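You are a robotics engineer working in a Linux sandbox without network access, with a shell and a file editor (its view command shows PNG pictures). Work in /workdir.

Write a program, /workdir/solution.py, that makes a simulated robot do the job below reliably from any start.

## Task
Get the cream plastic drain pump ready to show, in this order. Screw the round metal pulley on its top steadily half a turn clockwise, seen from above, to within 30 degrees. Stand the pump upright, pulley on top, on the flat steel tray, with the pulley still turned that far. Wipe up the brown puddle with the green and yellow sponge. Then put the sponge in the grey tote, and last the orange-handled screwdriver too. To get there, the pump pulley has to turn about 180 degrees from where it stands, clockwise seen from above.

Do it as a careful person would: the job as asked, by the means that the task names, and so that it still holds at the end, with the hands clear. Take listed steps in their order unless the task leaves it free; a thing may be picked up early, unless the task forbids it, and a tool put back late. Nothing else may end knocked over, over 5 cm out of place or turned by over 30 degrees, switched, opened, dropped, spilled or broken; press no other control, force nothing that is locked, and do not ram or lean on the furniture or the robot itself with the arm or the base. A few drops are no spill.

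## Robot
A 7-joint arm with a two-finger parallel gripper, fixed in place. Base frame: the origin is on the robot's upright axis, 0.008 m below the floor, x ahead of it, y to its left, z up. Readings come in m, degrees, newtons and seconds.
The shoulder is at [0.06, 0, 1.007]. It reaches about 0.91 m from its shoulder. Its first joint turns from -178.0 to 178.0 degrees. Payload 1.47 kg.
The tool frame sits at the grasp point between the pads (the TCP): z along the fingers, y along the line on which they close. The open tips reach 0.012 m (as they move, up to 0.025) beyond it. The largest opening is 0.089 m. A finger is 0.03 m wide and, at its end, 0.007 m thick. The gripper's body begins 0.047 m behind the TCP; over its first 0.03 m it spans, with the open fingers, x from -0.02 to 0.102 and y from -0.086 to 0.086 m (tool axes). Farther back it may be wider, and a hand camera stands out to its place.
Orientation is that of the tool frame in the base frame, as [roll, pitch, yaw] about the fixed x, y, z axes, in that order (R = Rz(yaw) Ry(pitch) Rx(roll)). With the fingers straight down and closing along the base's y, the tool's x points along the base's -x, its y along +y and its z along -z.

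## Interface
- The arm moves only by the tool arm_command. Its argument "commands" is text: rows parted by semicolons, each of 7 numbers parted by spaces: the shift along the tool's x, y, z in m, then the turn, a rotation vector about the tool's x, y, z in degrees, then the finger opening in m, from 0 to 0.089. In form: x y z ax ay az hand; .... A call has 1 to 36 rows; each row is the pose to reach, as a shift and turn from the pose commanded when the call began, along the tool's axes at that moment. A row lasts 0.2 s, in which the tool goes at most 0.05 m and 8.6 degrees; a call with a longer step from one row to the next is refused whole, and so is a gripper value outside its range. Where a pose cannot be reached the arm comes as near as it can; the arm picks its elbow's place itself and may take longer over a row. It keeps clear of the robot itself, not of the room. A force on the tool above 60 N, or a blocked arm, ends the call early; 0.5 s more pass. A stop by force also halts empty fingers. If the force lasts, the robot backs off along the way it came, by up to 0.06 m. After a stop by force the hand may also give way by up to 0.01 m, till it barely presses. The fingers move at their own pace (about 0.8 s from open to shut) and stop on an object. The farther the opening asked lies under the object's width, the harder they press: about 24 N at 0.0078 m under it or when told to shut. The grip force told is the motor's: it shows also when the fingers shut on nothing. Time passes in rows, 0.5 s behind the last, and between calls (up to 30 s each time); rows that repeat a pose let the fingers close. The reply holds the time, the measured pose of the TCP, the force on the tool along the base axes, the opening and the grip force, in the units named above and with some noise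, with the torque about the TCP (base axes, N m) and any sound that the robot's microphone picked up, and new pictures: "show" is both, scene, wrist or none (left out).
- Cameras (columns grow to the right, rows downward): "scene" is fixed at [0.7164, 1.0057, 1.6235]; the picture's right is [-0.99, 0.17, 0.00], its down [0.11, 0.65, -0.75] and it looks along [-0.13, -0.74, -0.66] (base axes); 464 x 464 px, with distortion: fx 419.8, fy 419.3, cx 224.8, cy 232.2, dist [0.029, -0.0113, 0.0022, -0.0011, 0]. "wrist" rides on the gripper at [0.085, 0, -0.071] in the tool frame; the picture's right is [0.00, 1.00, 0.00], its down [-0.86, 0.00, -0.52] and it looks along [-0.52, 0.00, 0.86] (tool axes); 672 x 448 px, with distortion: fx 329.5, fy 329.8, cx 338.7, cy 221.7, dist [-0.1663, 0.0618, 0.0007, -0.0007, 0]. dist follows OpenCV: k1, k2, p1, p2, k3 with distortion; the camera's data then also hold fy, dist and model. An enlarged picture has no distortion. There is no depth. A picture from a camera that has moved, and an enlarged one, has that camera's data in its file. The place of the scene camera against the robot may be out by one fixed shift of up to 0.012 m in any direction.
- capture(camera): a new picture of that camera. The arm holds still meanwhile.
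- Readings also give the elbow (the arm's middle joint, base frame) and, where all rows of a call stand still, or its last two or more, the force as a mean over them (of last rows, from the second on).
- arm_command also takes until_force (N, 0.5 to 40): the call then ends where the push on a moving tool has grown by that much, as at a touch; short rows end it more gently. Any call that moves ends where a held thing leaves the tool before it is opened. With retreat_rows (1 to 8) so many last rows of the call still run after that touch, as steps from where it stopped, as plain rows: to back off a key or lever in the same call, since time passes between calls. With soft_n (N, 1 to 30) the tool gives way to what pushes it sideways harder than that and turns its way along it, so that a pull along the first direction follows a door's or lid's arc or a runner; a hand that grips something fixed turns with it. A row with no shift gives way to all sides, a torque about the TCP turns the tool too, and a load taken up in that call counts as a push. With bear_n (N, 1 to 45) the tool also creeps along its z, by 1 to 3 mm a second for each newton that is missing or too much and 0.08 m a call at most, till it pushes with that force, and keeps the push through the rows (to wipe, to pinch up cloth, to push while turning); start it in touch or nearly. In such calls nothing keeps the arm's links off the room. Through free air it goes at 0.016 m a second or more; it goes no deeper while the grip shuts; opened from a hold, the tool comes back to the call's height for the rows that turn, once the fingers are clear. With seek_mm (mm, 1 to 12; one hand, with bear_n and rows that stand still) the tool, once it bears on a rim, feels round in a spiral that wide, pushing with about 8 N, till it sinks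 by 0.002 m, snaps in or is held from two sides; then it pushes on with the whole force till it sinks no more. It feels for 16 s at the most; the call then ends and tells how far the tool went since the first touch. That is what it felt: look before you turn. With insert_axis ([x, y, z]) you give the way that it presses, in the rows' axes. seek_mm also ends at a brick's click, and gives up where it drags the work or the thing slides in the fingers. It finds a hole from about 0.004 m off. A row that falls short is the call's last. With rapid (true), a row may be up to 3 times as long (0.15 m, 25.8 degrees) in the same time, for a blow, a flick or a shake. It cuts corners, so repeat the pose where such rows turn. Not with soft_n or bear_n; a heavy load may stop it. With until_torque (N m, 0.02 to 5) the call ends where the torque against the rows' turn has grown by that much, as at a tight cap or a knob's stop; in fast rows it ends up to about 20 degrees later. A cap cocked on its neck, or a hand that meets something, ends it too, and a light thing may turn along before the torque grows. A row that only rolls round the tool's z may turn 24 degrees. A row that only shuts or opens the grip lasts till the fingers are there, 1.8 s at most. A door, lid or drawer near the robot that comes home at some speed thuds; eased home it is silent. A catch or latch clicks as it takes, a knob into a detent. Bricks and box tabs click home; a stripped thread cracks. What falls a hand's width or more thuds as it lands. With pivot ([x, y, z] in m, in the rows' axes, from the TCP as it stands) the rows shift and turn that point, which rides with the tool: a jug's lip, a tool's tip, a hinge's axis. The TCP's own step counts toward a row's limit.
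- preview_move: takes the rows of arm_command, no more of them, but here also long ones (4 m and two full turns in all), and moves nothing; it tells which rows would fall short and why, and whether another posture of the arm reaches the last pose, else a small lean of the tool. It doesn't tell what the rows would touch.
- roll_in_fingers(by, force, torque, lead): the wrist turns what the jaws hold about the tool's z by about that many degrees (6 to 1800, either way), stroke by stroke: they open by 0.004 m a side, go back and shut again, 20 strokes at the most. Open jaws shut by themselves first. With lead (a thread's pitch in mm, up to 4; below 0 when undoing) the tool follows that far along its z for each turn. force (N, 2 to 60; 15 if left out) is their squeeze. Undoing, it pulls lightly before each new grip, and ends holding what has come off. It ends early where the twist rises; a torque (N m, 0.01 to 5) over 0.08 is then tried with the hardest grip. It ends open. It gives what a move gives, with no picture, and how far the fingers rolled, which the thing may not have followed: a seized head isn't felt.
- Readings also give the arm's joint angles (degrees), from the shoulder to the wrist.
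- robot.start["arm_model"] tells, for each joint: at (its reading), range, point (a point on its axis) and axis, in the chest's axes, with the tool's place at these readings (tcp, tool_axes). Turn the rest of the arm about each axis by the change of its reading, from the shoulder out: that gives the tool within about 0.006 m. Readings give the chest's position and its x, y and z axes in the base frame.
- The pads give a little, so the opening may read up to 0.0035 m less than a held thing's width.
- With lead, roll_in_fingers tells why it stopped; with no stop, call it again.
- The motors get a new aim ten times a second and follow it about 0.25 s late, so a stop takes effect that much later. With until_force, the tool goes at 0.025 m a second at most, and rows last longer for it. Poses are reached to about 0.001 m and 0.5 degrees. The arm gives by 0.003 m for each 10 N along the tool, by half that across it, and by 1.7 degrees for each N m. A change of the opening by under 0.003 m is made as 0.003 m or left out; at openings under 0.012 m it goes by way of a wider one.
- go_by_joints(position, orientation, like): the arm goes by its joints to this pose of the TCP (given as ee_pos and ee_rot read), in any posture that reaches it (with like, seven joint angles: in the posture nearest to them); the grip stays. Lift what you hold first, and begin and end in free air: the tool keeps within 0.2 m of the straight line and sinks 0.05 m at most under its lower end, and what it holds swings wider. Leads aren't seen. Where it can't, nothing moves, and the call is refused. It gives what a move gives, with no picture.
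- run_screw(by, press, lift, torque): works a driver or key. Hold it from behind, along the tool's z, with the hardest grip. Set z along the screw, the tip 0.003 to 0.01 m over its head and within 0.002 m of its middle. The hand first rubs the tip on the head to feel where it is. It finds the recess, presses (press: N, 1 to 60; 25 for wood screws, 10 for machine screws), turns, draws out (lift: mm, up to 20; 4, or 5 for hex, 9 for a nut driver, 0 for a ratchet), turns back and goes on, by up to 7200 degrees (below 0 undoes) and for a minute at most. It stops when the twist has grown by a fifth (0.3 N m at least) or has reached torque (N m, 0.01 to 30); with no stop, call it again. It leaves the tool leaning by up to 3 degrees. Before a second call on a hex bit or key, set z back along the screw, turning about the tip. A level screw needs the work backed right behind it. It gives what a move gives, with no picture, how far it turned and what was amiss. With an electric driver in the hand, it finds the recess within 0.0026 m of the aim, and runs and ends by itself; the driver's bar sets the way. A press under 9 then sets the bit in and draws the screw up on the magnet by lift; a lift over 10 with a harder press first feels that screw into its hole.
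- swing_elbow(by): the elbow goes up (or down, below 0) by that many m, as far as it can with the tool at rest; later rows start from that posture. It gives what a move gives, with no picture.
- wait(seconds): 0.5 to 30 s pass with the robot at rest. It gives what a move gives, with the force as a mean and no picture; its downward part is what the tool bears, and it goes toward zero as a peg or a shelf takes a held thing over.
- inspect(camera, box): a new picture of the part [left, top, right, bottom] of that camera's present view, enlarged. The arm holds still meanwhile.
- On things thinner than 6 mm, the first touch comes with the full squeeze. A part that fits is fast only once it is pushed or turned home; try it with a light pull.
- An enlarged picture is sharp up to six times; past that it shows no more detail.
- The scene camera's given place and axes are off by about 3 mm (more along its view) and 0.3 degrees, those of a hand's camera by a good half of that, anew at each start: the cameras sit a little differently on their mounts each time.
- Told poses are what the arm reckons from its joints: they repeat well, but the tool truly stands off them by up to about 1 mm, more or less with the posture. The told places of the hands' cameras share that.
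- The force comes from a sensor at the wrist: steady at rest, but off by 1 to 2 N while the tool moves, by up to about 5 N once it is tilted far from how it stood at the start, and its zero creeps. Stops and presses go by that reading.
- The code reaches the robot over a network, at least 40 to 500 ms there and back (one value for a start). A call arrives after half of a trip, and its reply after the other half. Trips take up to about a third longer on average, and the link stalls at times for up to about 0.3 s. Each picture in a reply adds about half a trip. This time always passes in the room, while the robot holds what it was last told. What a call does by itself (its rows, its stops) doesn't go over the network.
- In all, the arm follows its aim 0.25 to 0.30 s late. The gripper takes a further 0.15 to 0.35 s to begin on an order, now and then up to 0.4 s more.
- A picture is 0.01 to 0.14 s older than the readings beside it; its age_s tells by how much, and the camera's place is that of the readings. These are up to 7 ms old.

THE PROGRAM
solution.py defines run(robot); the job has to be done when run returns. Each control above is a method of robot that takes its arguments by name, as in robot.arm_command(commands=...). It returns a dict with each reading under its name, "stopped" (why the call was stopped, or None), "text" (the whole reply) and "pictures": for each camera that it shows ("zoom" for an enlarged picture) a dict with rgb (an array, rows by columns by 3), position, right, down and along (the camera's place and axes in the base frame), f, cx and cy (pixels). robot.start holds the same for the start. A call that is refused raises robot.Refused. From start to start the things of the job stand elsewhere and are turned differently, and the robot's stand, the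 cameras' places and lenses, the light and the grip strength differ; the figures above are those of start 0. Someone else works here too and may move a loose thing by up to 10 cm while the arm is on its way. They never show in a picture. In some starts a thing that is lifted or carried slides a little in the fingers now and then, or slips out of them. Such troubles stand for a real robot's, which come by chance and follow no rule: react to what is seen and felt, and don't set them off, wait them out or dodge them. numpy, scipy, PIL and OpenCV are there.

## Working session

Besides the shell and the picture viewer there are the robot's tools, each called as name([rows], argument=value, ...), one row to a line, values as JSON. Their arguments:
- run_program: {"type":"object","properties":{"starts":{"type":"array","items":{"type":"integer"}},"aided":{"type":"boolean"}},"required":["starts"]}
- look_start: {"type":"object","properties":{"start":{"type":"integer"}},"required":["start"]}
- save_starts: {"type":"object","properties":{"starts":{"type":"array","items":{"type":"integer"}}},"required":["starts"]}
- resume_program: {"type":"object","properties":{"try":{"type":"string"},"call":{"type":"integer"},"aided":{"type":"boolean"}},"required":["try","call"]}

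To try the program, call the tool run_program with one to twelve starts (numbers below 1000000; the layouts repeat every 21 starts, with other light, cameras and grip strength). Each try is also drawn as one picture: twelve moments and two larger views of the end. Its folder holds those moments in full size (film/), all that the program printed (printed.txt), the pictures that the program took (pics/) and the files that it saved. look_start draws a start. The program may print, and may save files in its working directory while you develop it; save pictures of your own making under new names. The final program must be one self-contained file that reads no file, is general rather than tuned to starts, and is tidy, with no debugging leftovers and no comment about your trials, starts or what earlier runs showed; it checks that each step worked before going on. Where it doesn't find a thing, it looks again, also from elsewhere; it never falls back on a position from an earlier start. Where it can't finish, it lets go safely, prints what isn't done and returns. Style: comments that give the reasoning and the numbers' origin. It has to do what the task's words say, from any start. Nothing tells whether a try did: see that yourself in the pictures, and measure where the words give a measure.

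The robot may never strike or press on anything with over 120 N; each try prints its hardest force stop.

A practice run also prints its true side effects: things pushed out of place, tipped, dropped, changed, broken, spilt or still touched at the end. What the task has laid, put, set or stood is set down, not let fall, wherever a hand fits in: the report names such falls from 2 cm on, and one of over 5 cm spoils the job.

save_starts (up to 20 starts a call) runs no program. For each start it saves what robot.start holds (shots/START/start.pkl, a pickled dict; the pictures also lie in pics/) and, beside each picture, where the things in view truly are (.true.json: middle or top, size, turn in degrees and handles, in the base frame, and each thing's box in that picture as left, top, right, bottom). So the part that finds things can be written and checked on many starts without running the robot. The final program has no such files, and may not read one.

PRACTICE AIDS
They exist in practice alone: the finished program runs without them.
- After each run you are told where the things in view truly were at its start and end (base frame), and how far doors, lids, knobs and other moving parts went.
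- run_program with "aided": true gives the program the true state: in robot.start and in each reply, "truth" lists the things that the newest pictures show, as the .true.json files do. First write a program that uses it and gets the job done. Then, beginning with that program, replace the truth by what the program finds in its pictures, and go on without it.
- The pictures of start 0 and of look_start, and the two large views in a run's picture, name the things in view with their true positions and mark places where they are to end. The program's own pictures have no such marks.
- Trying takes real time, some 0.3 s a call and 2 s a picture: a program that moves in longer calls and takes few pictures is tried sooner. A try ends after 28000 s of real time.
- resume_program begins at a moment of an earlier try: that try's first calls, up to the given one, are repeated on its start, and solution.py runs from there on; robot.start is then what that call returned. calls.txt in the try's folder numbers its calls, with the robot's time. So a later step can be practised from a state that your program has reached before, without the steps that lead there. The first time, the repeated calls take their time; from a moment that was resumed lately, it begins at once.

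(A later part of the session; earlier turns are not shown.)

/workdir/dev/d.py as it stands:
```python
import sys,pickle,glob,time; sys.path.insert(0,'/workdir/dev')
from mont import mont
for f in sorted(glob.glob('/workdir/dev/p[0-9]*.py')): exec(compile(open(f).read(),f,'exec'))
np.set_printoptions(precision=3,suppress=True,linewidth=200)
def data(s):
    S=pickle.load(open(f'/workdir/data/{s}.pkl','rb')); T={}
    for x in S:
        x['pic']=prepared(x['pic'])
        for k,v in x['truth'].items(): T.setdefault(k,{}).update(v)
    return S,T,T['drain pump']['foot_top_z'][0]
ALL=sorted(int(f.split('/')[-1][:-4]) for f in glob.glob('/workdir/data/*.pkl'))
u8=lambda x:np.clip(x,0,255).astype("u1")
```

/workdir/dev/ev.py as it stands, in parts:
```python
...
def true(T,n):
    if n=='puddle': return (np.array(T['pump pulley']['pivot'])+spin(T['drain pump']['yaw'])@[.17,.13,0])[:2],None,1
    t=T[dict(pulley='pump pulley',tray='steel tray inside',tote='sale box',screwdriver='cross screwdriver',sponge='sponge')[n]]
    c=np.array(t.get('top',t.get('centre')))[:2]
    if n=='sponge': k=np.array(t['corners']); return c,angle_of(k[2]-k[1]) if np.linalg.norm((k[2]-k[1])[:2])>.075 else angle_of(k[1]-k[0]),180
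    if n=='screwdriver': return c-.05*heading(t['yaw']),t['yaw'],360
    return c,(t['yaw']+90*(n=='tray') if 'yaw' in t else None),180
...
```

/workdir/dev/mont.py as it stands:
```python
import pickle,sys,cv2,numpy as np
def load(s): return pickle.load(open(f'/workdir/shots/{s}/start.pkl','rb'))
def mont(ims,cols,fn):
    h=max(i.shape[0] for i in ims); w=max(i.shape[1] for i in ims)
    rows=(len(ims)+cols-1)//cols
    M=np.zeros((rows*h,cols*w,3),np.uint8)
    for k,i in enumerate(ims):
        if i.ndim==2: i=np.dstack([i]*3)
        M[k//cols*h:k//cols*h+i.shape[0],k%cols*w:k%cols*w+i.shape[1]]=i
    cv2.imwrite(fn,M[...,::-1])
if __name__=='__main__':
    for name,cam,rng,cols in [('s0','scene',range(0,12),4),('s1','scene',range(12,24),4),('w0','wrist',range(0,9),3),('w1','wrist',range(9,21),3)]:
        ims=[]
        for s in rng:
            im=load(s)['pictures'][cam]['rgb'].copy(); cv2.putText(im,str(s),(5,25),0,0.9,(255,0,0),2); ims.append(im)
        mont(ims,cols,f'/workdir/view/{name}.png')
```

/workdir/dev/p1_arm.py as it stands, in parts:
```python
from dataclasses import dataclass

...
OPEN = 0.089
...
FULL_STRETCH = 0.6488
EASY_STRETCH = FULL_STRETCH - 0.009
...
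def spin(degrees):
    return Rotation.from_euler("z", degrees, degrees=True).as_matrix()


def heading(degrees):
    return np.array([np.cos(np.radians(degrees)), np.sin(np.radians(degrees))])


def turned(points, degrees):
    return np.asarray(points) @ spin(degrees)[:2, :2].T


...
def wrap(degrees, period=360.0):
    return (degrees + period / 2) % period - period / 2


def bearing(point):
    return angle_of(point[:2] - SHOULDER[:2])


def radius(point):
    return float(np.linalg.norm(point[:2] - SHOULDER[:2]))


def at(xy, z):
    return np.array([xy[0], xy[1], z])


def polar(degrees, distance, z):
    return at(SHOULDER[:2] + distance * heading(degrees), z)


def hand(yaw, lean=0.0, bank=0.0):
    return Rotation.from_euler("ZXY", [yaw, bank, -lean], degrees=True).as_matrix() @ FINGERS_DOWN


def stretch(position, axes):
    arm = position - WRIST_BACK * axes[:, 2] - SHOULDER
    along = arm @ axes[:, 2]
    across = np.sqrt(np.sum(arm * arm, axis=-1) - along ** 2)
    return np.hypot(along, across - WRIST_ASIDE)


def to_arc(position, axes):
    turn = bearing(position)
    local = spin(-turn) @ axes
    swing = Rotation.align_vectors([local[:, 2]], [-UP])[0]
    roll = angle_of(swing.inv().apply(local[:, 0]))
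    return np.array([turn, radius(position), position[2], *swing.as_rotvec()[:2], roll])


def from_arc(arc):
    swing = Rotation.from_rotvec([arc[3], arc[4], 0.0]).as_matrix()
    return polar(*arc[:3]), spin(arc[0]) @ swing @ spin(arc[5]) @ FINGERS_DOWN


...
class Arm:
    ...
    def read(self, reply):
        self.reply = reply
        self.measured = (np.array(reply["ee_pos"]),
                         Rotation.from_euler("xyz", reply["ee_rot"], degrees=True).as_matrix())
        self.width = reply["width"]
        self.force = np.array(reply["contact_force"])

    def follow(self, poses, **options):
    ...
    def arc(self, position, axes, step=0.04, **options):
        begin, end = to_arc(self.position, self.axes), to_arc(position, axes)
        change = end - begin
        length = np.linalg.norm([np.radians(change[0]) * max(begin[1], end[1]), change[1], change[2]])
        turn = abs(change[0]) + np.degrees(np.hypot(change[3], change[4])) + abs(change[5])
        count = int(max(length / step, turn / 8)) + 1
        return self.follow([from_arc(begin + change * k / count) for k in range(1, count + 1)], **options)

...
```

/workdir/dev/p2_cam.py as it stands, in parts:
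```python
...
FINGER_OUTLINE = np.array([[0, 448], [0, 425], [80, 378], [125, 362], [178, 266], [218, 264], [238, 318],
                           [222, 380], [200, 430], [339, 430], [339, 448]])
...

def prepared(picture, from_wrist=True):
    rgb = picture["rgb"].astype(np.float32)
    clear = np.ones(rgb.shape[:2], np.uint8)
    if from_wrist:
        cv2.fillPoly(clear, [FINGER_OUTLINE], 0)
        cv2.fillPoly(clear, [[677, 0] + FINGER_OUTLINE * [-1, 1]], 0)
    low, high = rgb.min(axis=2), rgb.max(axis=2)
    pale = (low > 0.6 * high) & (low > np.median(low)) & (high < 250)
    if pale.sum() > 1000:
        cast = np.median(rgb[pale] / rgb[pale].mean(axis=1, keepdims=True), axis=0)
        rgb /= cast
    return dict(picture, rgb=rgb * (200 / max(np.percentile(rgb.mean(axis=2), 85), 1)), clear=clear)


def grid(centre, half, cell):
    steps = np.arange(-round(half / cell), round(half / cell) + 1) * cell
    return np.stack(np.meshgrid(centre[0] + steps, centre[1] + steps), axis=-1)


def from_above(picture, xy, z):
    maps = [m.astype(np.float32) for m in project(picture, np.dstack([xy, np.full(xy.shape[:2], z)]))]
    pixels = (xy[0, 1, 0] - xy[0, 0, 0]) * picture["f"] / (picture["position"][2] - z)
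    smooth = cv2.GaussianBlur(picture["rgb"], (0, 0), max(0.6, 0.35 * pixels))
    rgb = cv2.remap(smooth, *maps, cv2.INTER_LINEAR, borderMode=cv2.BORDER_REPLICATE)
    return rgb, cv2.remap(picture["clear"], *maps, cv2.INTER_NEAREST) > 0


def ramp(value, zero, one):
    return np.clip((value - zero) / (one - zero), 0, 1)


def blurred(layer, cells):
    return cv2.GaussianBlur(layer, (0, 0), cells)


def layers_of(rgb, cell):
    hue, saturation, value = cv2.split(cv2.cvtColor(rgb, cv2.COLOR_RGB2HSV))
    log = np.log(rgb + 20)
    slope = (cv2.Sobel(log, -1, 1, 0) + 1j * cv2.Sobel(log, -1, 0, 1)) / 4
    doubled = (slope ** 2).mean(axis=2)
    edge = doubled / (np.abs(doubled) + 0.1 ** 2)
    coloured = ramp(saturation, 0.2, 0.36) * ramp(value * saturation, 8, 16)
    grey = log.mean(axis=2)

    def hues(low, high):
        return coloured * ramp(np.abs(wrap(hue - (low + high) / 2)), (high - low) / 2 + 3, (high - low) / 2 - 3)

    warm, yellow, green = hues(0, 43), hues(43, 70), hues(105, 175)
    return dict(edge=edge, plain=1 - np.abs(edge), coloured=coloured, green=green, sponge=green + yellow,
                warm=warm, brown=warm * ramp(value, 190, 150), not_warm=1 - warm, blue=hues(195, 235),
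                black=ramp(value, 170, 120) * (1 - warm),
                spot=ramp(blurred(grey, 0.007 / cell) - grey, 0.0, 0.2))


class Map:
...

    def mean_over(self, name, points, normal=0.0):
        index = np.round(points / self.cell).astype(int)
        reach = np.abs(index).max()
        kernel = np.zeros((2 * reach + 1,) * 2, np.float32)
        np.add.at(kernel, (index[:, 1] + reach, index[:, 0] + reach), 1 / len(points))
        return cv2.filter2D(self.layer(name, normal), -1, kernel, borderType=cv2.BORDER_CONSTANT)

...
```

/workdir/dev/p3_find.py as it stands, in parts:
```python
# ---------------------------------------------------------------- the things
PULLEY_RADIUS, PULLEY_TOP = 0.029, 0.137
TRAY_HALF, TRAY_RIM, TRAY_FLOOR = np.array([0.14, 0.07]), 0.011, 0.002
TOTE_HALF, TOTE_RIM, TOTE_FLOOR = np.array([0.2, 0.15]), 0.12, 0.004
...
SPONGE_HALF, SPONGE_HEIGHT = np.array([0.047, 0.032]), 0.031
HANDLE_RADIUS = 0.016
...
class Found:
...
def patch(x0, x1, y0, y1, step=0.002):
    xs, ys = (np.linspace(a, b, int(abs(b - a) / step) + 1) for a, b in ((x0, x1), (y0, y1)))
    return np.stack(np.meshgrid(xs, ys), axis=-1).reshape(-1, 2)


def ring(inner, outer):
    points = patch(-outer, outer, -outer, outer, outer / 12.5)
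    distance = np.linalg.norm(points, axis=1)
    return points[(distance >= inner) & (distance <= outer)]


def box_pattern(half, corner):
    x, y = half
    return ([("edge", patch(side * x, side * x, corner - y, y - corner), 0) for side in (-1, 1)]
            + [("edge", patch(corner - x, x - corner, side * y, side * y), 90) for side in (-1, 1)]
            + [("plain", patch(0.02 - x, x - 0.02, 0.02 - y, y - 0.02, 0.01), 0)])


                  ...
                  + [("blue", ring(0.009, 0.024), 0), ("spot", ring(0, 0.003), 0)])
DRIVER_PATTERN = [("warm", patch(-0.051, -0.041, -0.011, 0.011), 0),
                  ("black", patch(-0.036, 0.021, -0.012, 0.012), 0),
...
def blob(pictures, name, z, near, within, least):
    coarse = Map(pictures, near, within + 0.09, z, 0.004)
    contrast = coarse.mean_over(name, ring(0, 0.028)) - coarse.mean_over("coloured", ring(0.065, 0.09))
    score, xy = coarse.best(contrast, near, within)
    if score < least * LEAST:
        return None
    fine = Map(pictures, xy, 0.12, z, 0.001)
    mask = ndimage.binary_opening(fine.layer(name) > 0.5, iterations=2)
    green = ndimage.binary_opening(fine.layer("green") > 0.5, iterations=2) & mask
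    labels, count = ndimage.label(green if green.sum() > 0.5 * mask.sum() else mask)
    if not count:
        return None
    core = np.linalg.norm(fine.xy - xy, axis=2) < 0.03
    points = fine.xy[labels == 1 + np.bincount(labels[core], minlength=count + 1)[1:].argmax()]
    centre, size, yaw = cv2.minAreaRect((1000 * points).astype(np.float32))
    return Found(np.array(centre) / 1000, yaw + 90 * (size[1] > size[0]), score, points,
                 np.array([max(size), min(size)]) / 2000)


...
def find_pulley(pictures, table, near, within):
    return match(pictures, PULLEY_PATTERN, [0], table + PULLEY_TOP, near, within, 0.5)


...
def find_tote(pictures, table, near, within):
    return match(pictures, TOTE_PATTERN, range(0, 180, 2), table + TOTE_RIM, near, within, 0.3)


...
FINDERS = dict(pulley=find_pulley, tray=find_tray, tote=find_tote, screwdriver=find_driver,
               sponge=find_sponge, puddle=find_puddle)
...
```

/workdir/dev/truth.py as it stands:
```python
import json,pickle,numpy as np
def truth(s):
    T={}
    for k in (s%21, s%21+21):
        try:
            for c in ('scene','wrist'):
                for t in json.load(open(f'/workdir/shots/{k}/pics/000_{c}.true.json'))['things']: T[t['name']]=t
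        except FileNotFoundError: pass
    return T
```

```bash
cd /workdir; python3 - <<'E'
s=open('dev/p2_cam.py').read()
a=s.index('def layers_of'); b=s.index('    def mean_over')
s=s[:a]+'''def edges(rgb):
    log = np.log(rgb + 20)
    dx, dy = cv2.Sobel(log, -1, 1, 0, scale=0.25), cv2.Sobel(log, -1, 0, 1, scale=0.25)
    doubled = (dx * dx - dy * dy).mean(axis=2) + 2j * (dx * dy).mean(axis=2)
    return doubled / (np.abs(doubled) + 0.09 ** 2)


def hues(rgb, low, high):
    hue, saturation, value = cv2.split(cv2.cvtColor(rgb, cv2.COLOR_RGB2HSV))
    inside = ramp((high - low) / 2 - np.abs(wrap(hue - (low + high) / 2)), -3, 3)
    return inside * ramp(saturation, 0.2, 0.36) * ramp(value * saturation, 8, 16)


def spots(rgb, cell):
    grey = np.log(rgb.mean(axis=2) + 20)
    return ramp(blurred(grey, 0.007 / cell) - grey, 0.0, 0.25)


LAYERS = dict(
    edge=lambda rgb, cell: edges(rgb),
    plain=lambda rgb, cell: 1 - np.abs(edges(rgb)),
    spot=spots,
    coloured=lambda rgb, cell: hues(rgb, 0, 175),
    green=lambda rgb, cell: hues(rgb, 105, 175),
    sponge=lambda rgb, cell: hues(rgb, 105, 175) + hues(rgb, 43, 70),
    blue=lambda rgb, cell: hues(rgb, 195, 235),
    warm=lambda rgb, cell: hues(rgb, 0, 43),
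    not_warm=lambda rgb, cell: 1 - hues(rgb, 0, 43),
    brown=lambda rgb, cell: hues(rgb, -5, 46) * ramp(rgb.max(axis=2), 190, 150),
    black=lambda rgb, cell: ramp(rgb.max(axis=2), 170, 120) * (1 - hues(rgb, 0, 175)))


class Map:
    def __init__(self, pictures, centre, half, z, cell):
        self.xy, self.cell = grid(centre, half, cell), cell
        self.views = [from_above(picture, self.xy, z) for picture in pictures]
        self.count = sum(seen.astype(np.float32) for _, seen in self.views)
        self.layers = {}

    def layer(self, name):
        if name not in self.layers:
            total = sum(LAYERS[name](rgb, self.cell) * seen for rgb, seen in self.views)
            self.layers[name] = total / np.maximum(self.count, 1)
        return self.layers[name]

    def sample(self, name, points, normal=0.0):
        index = (points - self.xy[0, 0]) / self.cell
        values = ndimage.map_coordinates(self.layer(name), [index[..., 1], index[..., 0]], order=1)
        return along_normal(values, normal)

'''+s[b:]
s=s.replace("cv2.filter2D(self.layer(name, normal), -1","cv2.filter2D(along_normal(self.layer(name), normal), -1")
s=s.replace('''def hues(''','''def along_normal(values, normal):
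    if np.iscomplexobj(values):
        cos, sin = heading(2 * normal).astype(np.float32)
        return values.real * cos + values.imag * sin
    return values


def hues(''')
open('dev/p2_cam.py','w').write(s)
s=open('dev/p3_find.py').read()
a=s.index('def box_pattern'); b=s.index('DRIVER_PATTERN = ')
s=s[:a]+'''def box_pattern(half, insets):
    x, y = half
    ends = [np.vstack([patch(x - d, x - d, 0.015 - y, y - 0.015) for d in insets]) * side for side in (-1, 1)]
    sides = [np.vstack([patch(0.015 - x, x - 0.015, y - d, y - d) for d in insets]) * side for side in (-1, 1)]
    return ([("edge", points, 0) for points in ends] + [("edge", points, 90) for points in sides]
            + [("plain", patch(0.025 - x, x - 0.025, 0.025 - y, y - 0.025, 0.01), 0)])


TRAY_PATTERN = box_pattern(TRAY_HALF, [0.002])
TOTE_PATTERN = box_pattern(TOTE_HALF, [0.0, 0.0125])
PULLEY_PATTERN = ([("edge", PULLEY_RADIUS * heading(a + np.arange(-20, 21, 5)).T, a) for a in range(0, 360, 45)]
                  + [("blue", ring(0.009, 0.024), 0), ("spot", ring(0, 0.004), 0)])
'''+s[b:]
open('dev/p3_find.py','w').write(s)
E
cat > dev/fp.py <<'E'
__name__='x'
exec(open('dev/ev.py').read())
# best score away from the true thing
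ob=Map.best
for s in ([int(a) for a in sys.argv[1:]] or ALL):
    S,T,tab=data(s); P={x['tag']:x['pic'] for x in S}; P['screwdriver']=P['driver']
    fan=[x['pic'] for x in S if x['tag']=='fan']; o=[]
    for n,f in FINDERS.items():
        c=true(T,n)[0]
        Map.best=lambda self,score,centre,within: ob(self,np.where(np.linalg.norm(self.xy-c,axis=2)<.06,-1,score),centre,within)
        r=f(fan,tab,np.array([.45,0]),1.0); r2=f([P[n]],tab,c,.2)
        o.append('%s %.2f/%.2f'%(n[:3],r.score if r else 0,r2.score if r2 else 0))
    print(s,*o,flush=True)
E
export OMP_NUM_THREADS=1 OPENBLAS_NUM_THREADS=1; python3 dev/ev.py > /tmp/ev.txt & python3 dev/fp.py; wait; cat /tmp/ev.txt
cat > /tmp/t.py <<'E'
__name__='x'
exec(open('dev/ev.py').read())
Z=[]
for s in ALL:
    S,T,tab=data(s); c=true(T,'pulley')[0]; A=[];b=[]
    for x in S:
        f=find_pulley([x['pic']],tab,c,.03)
        if f.score>.45:
            o=x['pic']['position']; d=at(f.xy,tab+PULLEY_TOP)-o; d/=np.linalg.norm(d); M=np.eye(3)-np.outer(d,d); A.append(M); b.append(M@o)
    Z.append(np.linalg.solve(sum(A),sum(b))-at(c,tab))
print(np.mean(Z,0)*1000,np.std(Z,0)*1000)
E
python3 /tmp/t.py
```

```text
0 pul 0.20/0.09 tra 0.32/0.26 tot 0.23/0.26 scr 0.48/0.34 spo 0.81/0.06 pud 0.40/0.31
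1 pul 0.14/0.06 tra 0.28/0.42 tot 0.20/0.23 scr 0.34/0.32 spo 0.73/0.08 pud 0.37/0.38
2 pul 0.14/0.13 tra 0.27/0.34 tot 0.22/0.33 scr 0.31/0.35 spo 0.70/0.10 pud 0.30/0.37
3 pul 0.21/0.18 tra 0.23/0.30 tot 0.29/0.38 scr 0.47/0.32 spo 0.80/0.06 pud 0.38/0.46
4 pul 0.23/0.19 tra 0.29/0.32 tot 0.21/0.25 scr 0.32/0.32 spo 0.74/0.08 pud 0.34/0.41
5 pul 0.23/0.19 tra 0.33/0.38 tot 0.28/0.23 scr 0.33/0.30 spo 0.62/0.10 pud 0.45/0.47
6 pul 0.22/0.02 tra 0.30/0.21 tot 0.25/0.25 scr 0.43/0.34 spo 0.59/0.31 pud 0.50/0.42
7 pul 0.20/0.22 tra 0.31/0.38 tot 0.25/0.22 scr 0.39/0.38 spo 0.82/0.05 pud 0.56/0.49
8 pul 0.19/0.08 tra 0.31/0.33 tot 0.20/0.29 scr 0.30/0.32 spo 0.70/0.06 pud 0.39/0.42
9 pul 0.21/0.14 tra 0.30/0.43 tot 0.24/0.25 scr 0.30/0.32 spo 0.74/0.28 pud 0.30/0.34
10 pul 0.21/-0.08 tra 0.32/0.28 tot 0.31/0.35 scr 0.51/0.33 spo 0.74/0.08 pud 0.36/0.40
11 pul 0.23/0.15 tra 0.31/0.24 tot 0.19/0.29 scr 0.38/0.35 spo 0.57/0.05 pud 0.26/0.35
0 dz 1 pul 0.47(-5,-4) tra 0.69(3,-2;-1) tot 0.52(-4,-3;0) scr 0.69(-2,-1;2) spo 0.93(-1,-3;-1) pud 0.99(1,6) 1+18s
         pul 0.53(-2,-2) tra 0.70(3,0;0) tot 0.56(-2,-4;0) scr 0.66(-2,-2;0) spo 0.99(0,-3;0) pud 1.00(1,8)
1 dz 4 pul 0.46(-5,1) tra 0.54(2,1;0) tot 0.52(-5,1;0) scr 0.68(0,2;1) spo 0.99(-3,1;0) pud 1.00(0,11) 1+18s
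         pul 0.57(-2,2) tra 0.72(-1,0;0) tot 0.57(-3,1;0) scr 0.63(-1,-4;0) spo 1.00(-2,1;-1) pud 1.00(0,12)
2 dz -2 pul 0.42(0,-2) tra 0.60(-2,1;-1) tot 0.50(1,-2;-1) scr 0.65(1,-2;1) spo 0.93(2,-1;0) pud 0.99(6,8) 1+18s
         pul 0.63(0,-1) tra 0.55(-2,-5;-1) tot 0.49(11,5;0) scr 0.73(0,-5;2) spo 0.96(2,-2;-1) pud 1.00(5,9)
3 dz 5 pul 0.42(-3,1) tra 0.59(0,3;1) tot 0.53(-2,2;0) scr 0.69(1,-2;0) spo 0.92(0,-1;0) pud 0.99(12,14) 1+18s
         pul 0.55(0,3) tra 0.57(-2,-5;1) tot 0.58(0,1;1) scr 0.73(1,1;0) spo 0.95(1,0;0) pud 1.00(11,16)
4 dz 3 pul 0.35(-4,2) tra 0.63(1,-1;-1) tot 0.37(-2,1;0) scr 0.55(1,1;1) spo 0.98(0,1;1) pud 0.97(4,14) 1+19s
         pul 0.56(-2,1) tra 0.62(-3,-2;0) tot 0.52(0,0;0) scr 0.77(1,2;1) spo 1.00(0,0;0) pud 1.00(3,13)
5 dz 5 pul 0.46(-3,0) tra 0.61(-1,1;0) tot 0.57(-1,1;-1) scr 0.63(1,0;0) spo 1.00(0,1;0) pud 1.00(4,13) 1+19s
         pul 0.53(0,1) tra 0.72(-3,3;0) tot 0.66(0,2;0) scr 0.70(-2,-1;2) spo 1.00(0,1;-1) pud 1.00(3,13)
6 dz -1 pul 0.52(-1,0) tra 0.70(0,-2;-2) tot 0.30(1,0;0) scr 0.65(3,1;-3) spo 0.97(3,0;0) pud 0.99(7,9) 1+19s
         pul 0.57(0,1) tra 0.70(2,-4;-1) tot 0.55(1,0;0) scr 0.56(-1,1;-1) spo 0.99(2,0;0) pud 1.00(4,12)
7 dz 0 pul 0.37(-1,4) tra 0.69(6,-4;0) tot 0.44(1,4;1) scr 0.67(0,9;-4) spo 0.95(5,5;0) pud 0.97(17,18) 1+19s
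         pul 0.54(1,3) tra 0.68(6,-3;0) tot 0.68(2,4;0) scr 0.65(-3,4;-1) spo 1.00(2,3;0) pud 1.00(10,17)
8 dz 6 pul 0.40(-5,0) tra 0.63(-2,-2;-1) tot 0.52(-4,2;0) scr 0.71(1,-2;-3) spo 0.83(-1,0;0) pud 0.93(10,15) 1+19s
         pul 0.55(-1,0) tra 0.75(1,2;0) tot 0.53(-1,1;0) scr 0.54(-2,-1;-1) spo 0.90(-1,-1;-1) pud 0.99(8,14)
9 dz 0 pul 0.46(-6,-1) tra 0.64(-1,3;1) tot 0.49(-5,0;0) scr 0.71(2,1;2) spo 0.97(-1,0;0) pud 0.95(5,13) 1+19s
         pul 0.49(-3,1) tra 0.75(-1,-2;0) tot 0.47(-4,0;0) scr 0.78(2,2;0) spo 0.99(-1,0;0) pud 0.98(3,14)
10 dz 5 pul 0.43(-7,0) tra 0.64(-1,-3;0) tot 0.52(-6,-1;0) scr 0.71(2,3;2) spo 1.00(0,0;0) pud 1.00(0,13) 1+19s
         pul 0.56(-2,2) tra 0.72(-4,2;0) tot 0.53(9,6;0) scr 0.77(0,0;-2) spo 1.00(0,1;0) pud 1.00(0,13)
11 dz 6 pul 0.43(-4,3) tra 0.65(-3,-1;0) tot 0.36(-3,3;0) scr 0.63(0,2;-2) spo 0.96(0,1;0) pud 0.99(3,11) 1+19s
         pul 0.49(-1,1) tra 0.69(1,3;0) tot 0.59(1,2;0) scr 0.79(0,-2;0) spo 0.98(0,0;1) pud 1.00(2,12)
[ -3.644   0.113 157.194] [10.555  2.136 76.213]
```

```bash
cd /workdir; python3 - <<'E'
s=open('dev/p2_cam.py').read()
s=s.replace("    coloured=lambda rgb, cell: hues(rgb, 0, 175),\n","    bare=lambda rgb, cell: 1 - hues(rgb, 0, 175),\n")
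s=s.replace('''def prepared(picture, from_wrist=True):''','''def prepared(picture):''').replace('''    if from_wrist:
        cv2.fillPoly(clear, [FINGER_OUTLINE], 0)
        cv2.fillPoly(clear, [[677, 0] + FINGER_OUTLINE * [-1, 1]], 0)
''','''    cv2.fillPoly(clear, [FINGER_OUTLINE], 0)
    cv2.fillPoly(clear, [[677, 0] + FINGER_OUTLINE * [-1, 1]], 0)
''')
open('dev/p2_cam.py','w').write(s)
s=open('dev/p3_find.py').read()
s=s.replace('''coarse.mean_over(name, ring(0, 0.028)) - coarse.mean_over("coloured", ring(0.065, 0.09))''','''coarse.mean_over(name, ring(0, 0.028)) * ramp(coarse.mean_over("bare", ring(0.065, 0.09)), 0.1, 0.7)''')
s=s.replace("TRAY_PATTERN = box_pattern(TRAY_HALF, [0.002])","TRAY_PATTERN = box_pattern(TRAY_HALF, [0.0, 0.002])")
s=s.replace("PULLEY_TOP = 0.029, 0.137","PULLEY_TOP = 0.029, 0.136").replace("PULLEY_TOP, near, within, 0.5)","PULLEY_TOP, near, within, 0.3)").replace("TOTE_RIM, near, within, 0.3)","TOTE_RIM, near, within, 0.33)")
s+='''

def bolt_marks(picture, pulley, table):
    chart = Map([picture], pulley, 0.08, table + 0.08, 0.001)
    rgb, seen = chart.views[0]
    blueness = np.log((rgb[..., 2] + 10) / (rgb[..., 0] + 10))
    around = cv2.morphologyEx(blueness, cv2.MORPH_OPEN, cv2.getStructuringElement(cv2.MORPH_ELLIPSE, (15, 15)))
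    chart.layers["bolt"] = blurred(ramp(blueness - around, 0.15, 0.35), 1.5) * seen
    radii = np.arange(0.039, 0.058, 0.001)
    return chart.sample("bolt", pulley + radii[:, None, None] * heading(np.arange(360)).T)


def body_turn(before, after):
    turns = np.arange(-180, 180)
    overlap = np.array([(np.roll(before, turn, axis=1) * after).sum() for turn in turns])
    overlap /= np.linalg.norm(before) * np.linalg.norm(after) + 1e-6
    print('   bolts', turns[overlap.argmax()], overlap.max())  #DBG
    return float(turns[overlap.argmax()]) if overlap.max() > 0.45 else None


def stain_left(picture, puddle, table):
    chart = Map([picture], puddle.xy, 0.11, table, 0.001)
    rgb, seen = chart.views[0]
    index = np.clip(np.round((puddle.points - chart.xy[0, 0]) / chart.cell).astype(int), 0, len(rgb) - 1)
    dry = np.ones(seen.shape, bool)
    dry[index[:, 1], index[:, 0]] = False
    near = ndimage.distance_transform_edt(dry) * chart.cell < 0.02
    saturation = 1 - rgb.min(axis=2) / (rgb.max(axis=2) + 1e-3)
    wet = near & (chart.layer("brown") > 0.5) & (saturation > 0.4)
    return chart.xy[ndimage.binary_opening(wet)]
'''
open('dev/p3_find.py','w').write(s)
s=open('dev/p1_arm.py').read()
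s=s.replace('''def to_arc(''','''def drawn_in(position, axes, limit=EASY_STRETCH):
    for _ in range(200):
        if stretch(position, axes) <= limit:
            break
        position = polar(bearing(position), radius(position) - 0.002, position[2])
    return position


def to_arc(''')
s=s.replace('''        return self.follow([from_arc(begin + change * k / count) for k in range(1, count + 1)], **options)''','''        poses = [from_arc(begin + change * k / count) for k in range(1, count + 1)]
        return self.follow([(drawn_in(*pose), pose[1]) for pose in poses], **options)''')
open('dev/p1_arm.py','w').write(s)
E
cat > dev/p4_plan.py <<'E'


# ---------------------------------------------------------------- grips and room
PAD_WIDTH, PAD_THICK = 0.03, 0.007


def tip_reach(opening):
    return np.sqrt(0.055 ** 2 - ((opening - 0.018) / 2) ** 2) - 0.03


def wire(*corners):
    corners = np.array(corners, float)
    return np.vstack([np.linspace(a, b, int(np.linalg.norm(b - a) / 0.015) + 2) for a, b in zip(corners, corners[1:])])


def hand_points(opening):
    tip, pad = tip_reach(opening), opening / 2 + PAD_THICK
    knuckle = np.interp(opening, [0, 0.03, 0.05, OPEN], [0.054, 0.066, 0.074, 0.086])
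    side = [wire((x, pad, tip), (x, pad, tip - 0.04)) for x in (-PAD_WIDTH / 2, PAD_WIDTH / 2)]
    side.append(wire((0, pad + 0.007, tip - 0.008), (0, pad + 0.007, tip - 0.045), (0, knuckle, tip - 0.075)))
    side += [wire((0.025 * x, 0.052, -0.047), (0.035 * x, 0.048, -0.15), (0.03 * x, 0.035, -0.26)) for x in (-1, 1)]
    side.append(wire((-0.056, 0.02, -0.083), (-0.056, 0.02, -0.12), (-0.04, 0, -0.15), (-0.04, 0, -0.26)))
    side.append(wire((0.077, 0.014, -0.08), (0.097, 0.014, -0.067), (0.109, 0.014, -0.085)))
    side = np.vstack(side)
    return np.vstack([side, side * [1, -1, 1]])


@dataclass
class Block:
    xy: np.ndarray
    yaw: float
    half: np.ndarray
    top: float
    rounding: float = 0.0
    hollow: bool = False

    def gap(self, points):
        over = np.abs(turned(points[..., :2] - self.xy, -self.yaw)) - self.half
        flat = np.linalg.norm(np.maximum(over, 0), axis=-1) + np.minimum(over.max(axis=-1), 0) - self.rounding
        flat, above = -flat if self.hollow else flat, points[..., 2] - self.top
        return np.hypot(np.maximum(flat, 0), np.maximum(above, 0)) + np.minimum(np.maximum(flat, above), 0)


def clearance(points, blocks):
    return np.min([block.gap(points).min(axis=-1) for block in blocks], axis=0)


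def inside(xy, box, half):
    return bool(np.all(np.abs(turned(xy - box.xy, -box.yaw)) <= half))


@dataclass
class Grip:
    lean: float
    depth: float
    width: float
    height: float
    opening: float
    bank: float = 0.0
    load: np.ndarray = None

    def pose(self, xy, floor, yaw):
        cos, sin = heading(max(self.lean, 0.1))
        depth = max(self.depth, 0.002)
        front = min(depth * cos / sin, (PAD_WIDTH - depth * sin) / cos)
        ahead = (front - depth * sin / cos) / 2
        seat = (np.array([-PAD_WIDTH / 2, 0, tip_reach(self.width)])
                + ahead * np.array([cos, 0, sin]) + self.depth * np.array([sin, 0, -cos]))
        axes = hand(yaw, self.lean, self.bank)
        return at(xy, floor + self.height) - axes @ seat, axes

    def hand_cloud(self, xy, floor, yaw):
        position, axes = self.pose(xy, floor, yaw)
        return position + hand_points(self.opening) @ axes.T

    def cloud(self, xy, floor, yaw):
        return np.vstack([self.hand_cloud(xy, floor, yaw), at(xy, floor) + self.load @ spin(yaw).T])

    def lowest(self):
        position, axes = self.pose(ORIGIN, 0.0, 0.0)
        return min(position[2] + (hand_points(opening) @ axes[2]).min() for opening in (self.opening, self.width))


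ORIGIN = np.zeros(2)


def outline(back, front, half_width):
    return wire((back, -half_width, 0), (front, -half_width, 0), (front, half_width, 0),
                (back, half_width, 0), (back, -half_width, 0))


def tote_places(grip, tote, table, blocks, banks=(0,)):
    spots = tote.xy + turned(patch(-0.15, 0.15, -0.1, 0.1, 0.01), tote.yaw)
    shifts = np.column_stack([spots, np.zeros(len(spots))])
    places = []
    for bank in banks:
        held = replace(grip, bank=bank, opening=grip.width + RELEASE)
        floor = table + TOTE_FLOOR + max(0.0, 0.001 - held.lowest())
        for yaw in bearing(tote.xy) + np.arange(-100, 101, 10):
            position, axes = held.pose(ORIGIN, floor, yaw)
            near = shifts[stretch(position + shifts, axes) <= HARD_STRETCH]
            if len(near):
                clouds = held.cloud(ORIGIN, floor, yaw) + near[:, None]
                gaps = clearance(clouds, blocks)
                places += [Place(held, shift[:2], floor, yaw, gap, cloud)
                           for shift, gap, cloud in zip(near, gaps, clouds) if gap > 0.003]
    return places


@dataclass
class Place:
    grip: Grip
    xy: np.ndarray
    floor: float
    yaw: float
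    gap: float = 0.0
    cloud: np.ndarray = None

    def pose(self):
        return self.grip.pose(self.xy, self.floor, self.yaw)


RELEASE = 0.014
HARD_STRETCH = FULL_STRETCH - 0.004


def sponge_grip(lean, bank=0.0, width=0.046, height=SPONGE_HEIGHT):
    return Grip(lean, 0.011, width, height - 0.011, 0.08, bank, outline(-SPONGE_HALF[0], *SPONGE_HALF))


def driver_grip(along, thickness, sense, lean, bank):
    load = np.vstack([outline(-0.055, 0.05, HANDLE_RADIUS), wire((0.05, 0, 0.012), (0.15, 0, 0.012))])
    opening = thickness + np.interp(abs(bank), [0, 20], [0.03, 0.013])
    grip = Grip(lean, 0.0, thickness, HANDLE_RADIUS, opening, bank, (load - [along, 0, 0]) * [sense, 1, 1])
    grip.depth = (grip.lowest() - 0.002) / np.cos(np.radians(bank))
    return grip
E
sed -i 's/from dataclasses import dataclass/from dataclasses import dataclass, replace/' dev/p1_arm.py
cat > /tmp/t.py <<'E'
exec(open('dev/d.py').read())
from truth import truth
for s in (0,2,4,6,11,14,15,16,18,20):
    T=truth(s); b=T['sale box']; tab=T['drain pump']['foot_top_z'][0]; tote=Found(np.array(b['top'][:2]),b['yaw'],1)
    bl=[Block(tote.xy,tote.yaw,np.array([.1825,.1325]),tab+.12,hollow=True)]
    t0=time.time()
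    f=lambda g,bk=(0,):int(1000*max([p.gap for p in tote_places(g,tote,tab,bl,bk)]or[0]))
    L=(0,10,20,30,35,40,50)
    print(s,'sp',[f(sponge_grip(l)) for l in L],'out',[f(driver_grip(0,.033,1,l,0)) for l in L],'in',[f(driver_grip(0,.033,-1,l,0)) for l in L],'in banked',[f(driver_grip(0,.033,-1,l,0),(-30,-15,15,30)) for l in L],round(time.time()-t0))
E
python3 /tmp/t.py
```

```text
0 sp [63, 63, 63, 60, 58, 56, 57] out [63, 62, 63, 53, 46, 42, 28] in [31, 45, 63, 62, 61, 59, 55] in banked [49, 63, 64, 65, 67, 66, 55] 6
2 sp [26, 43, 57, 57, 59, 57, 49] out [26, 43, 46, 55, 47, 41, 27] in [0, 12, 41, 53, 57, 56, 44] in banked [52, 46, 55, 62, 61, 60, 49] 3
4 sp [16, 42, 54, 61, 57, 55, 43] out [16, 42, 54, 51, 45, 40, 29] in [0, 16, 35, 55, 54, 57, 40] in banked [25, 36, 51, 57, 55, 58, 41] 3
6 sp [0, 13, 24, 32, 33, 36, 21] out [0, 13, 23, 33, 32, 33, 16] in [0, 0, 6, 30, 28, 29, 16] in banked [18, 20, 28, 30, 28, 31, 19] 2
11 sp [0, 4, 18, 28, 28, 27, 14] out [0, 3, 17, 25, 28, 25, 11] in [0, 0, 0, 20, 22, 21, 11] in banked [12, 15, 19, 24, 22, 22, 14] 2
14 sp [0, 0, 11, 19, 24, 21, 8] out [0, 0, 8, 17, 21, 17, 4] in [0, 0, 0, 8, 11, 16, 4] in banked [5, 8, 12, 16, 13, 17, 7] 1
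15 sp [16, 43, 54, 60, 57, 56, 43] out [17, 41, 55, 50, 45, 40, 28] in [0, 14, 34, 55, 56, 57, 40] in banked [24, 36, 52, 56, 56, 58, 41] 3
16 sp [0, 8, 21, 33, 33, 30, 18] out [0, 4, 19, 22, 23, 22, 12] in [0, 0, 4, 24, 24, 26, 15] in banked [18, 20, 27, 29, 29, 29, 20] 2
18 sp [0, 23, 36, 44, 50, 45, 29] out [0, 23, 35, 44, 45, 40, 23] in [0, 0, 16, 32, 34, 40, 25] in banked [26, 27, 40, 41, 39, 42, 29] 2
20 sp [24, 43, 57, 59, 58, 56, 49] out [25, 41, 55, 53, 45, 41, 28] in [3, 13, 34, 54, 60, 58, 45] in banked [24, 36, 53, 59, 61, 59, 47] 3
```

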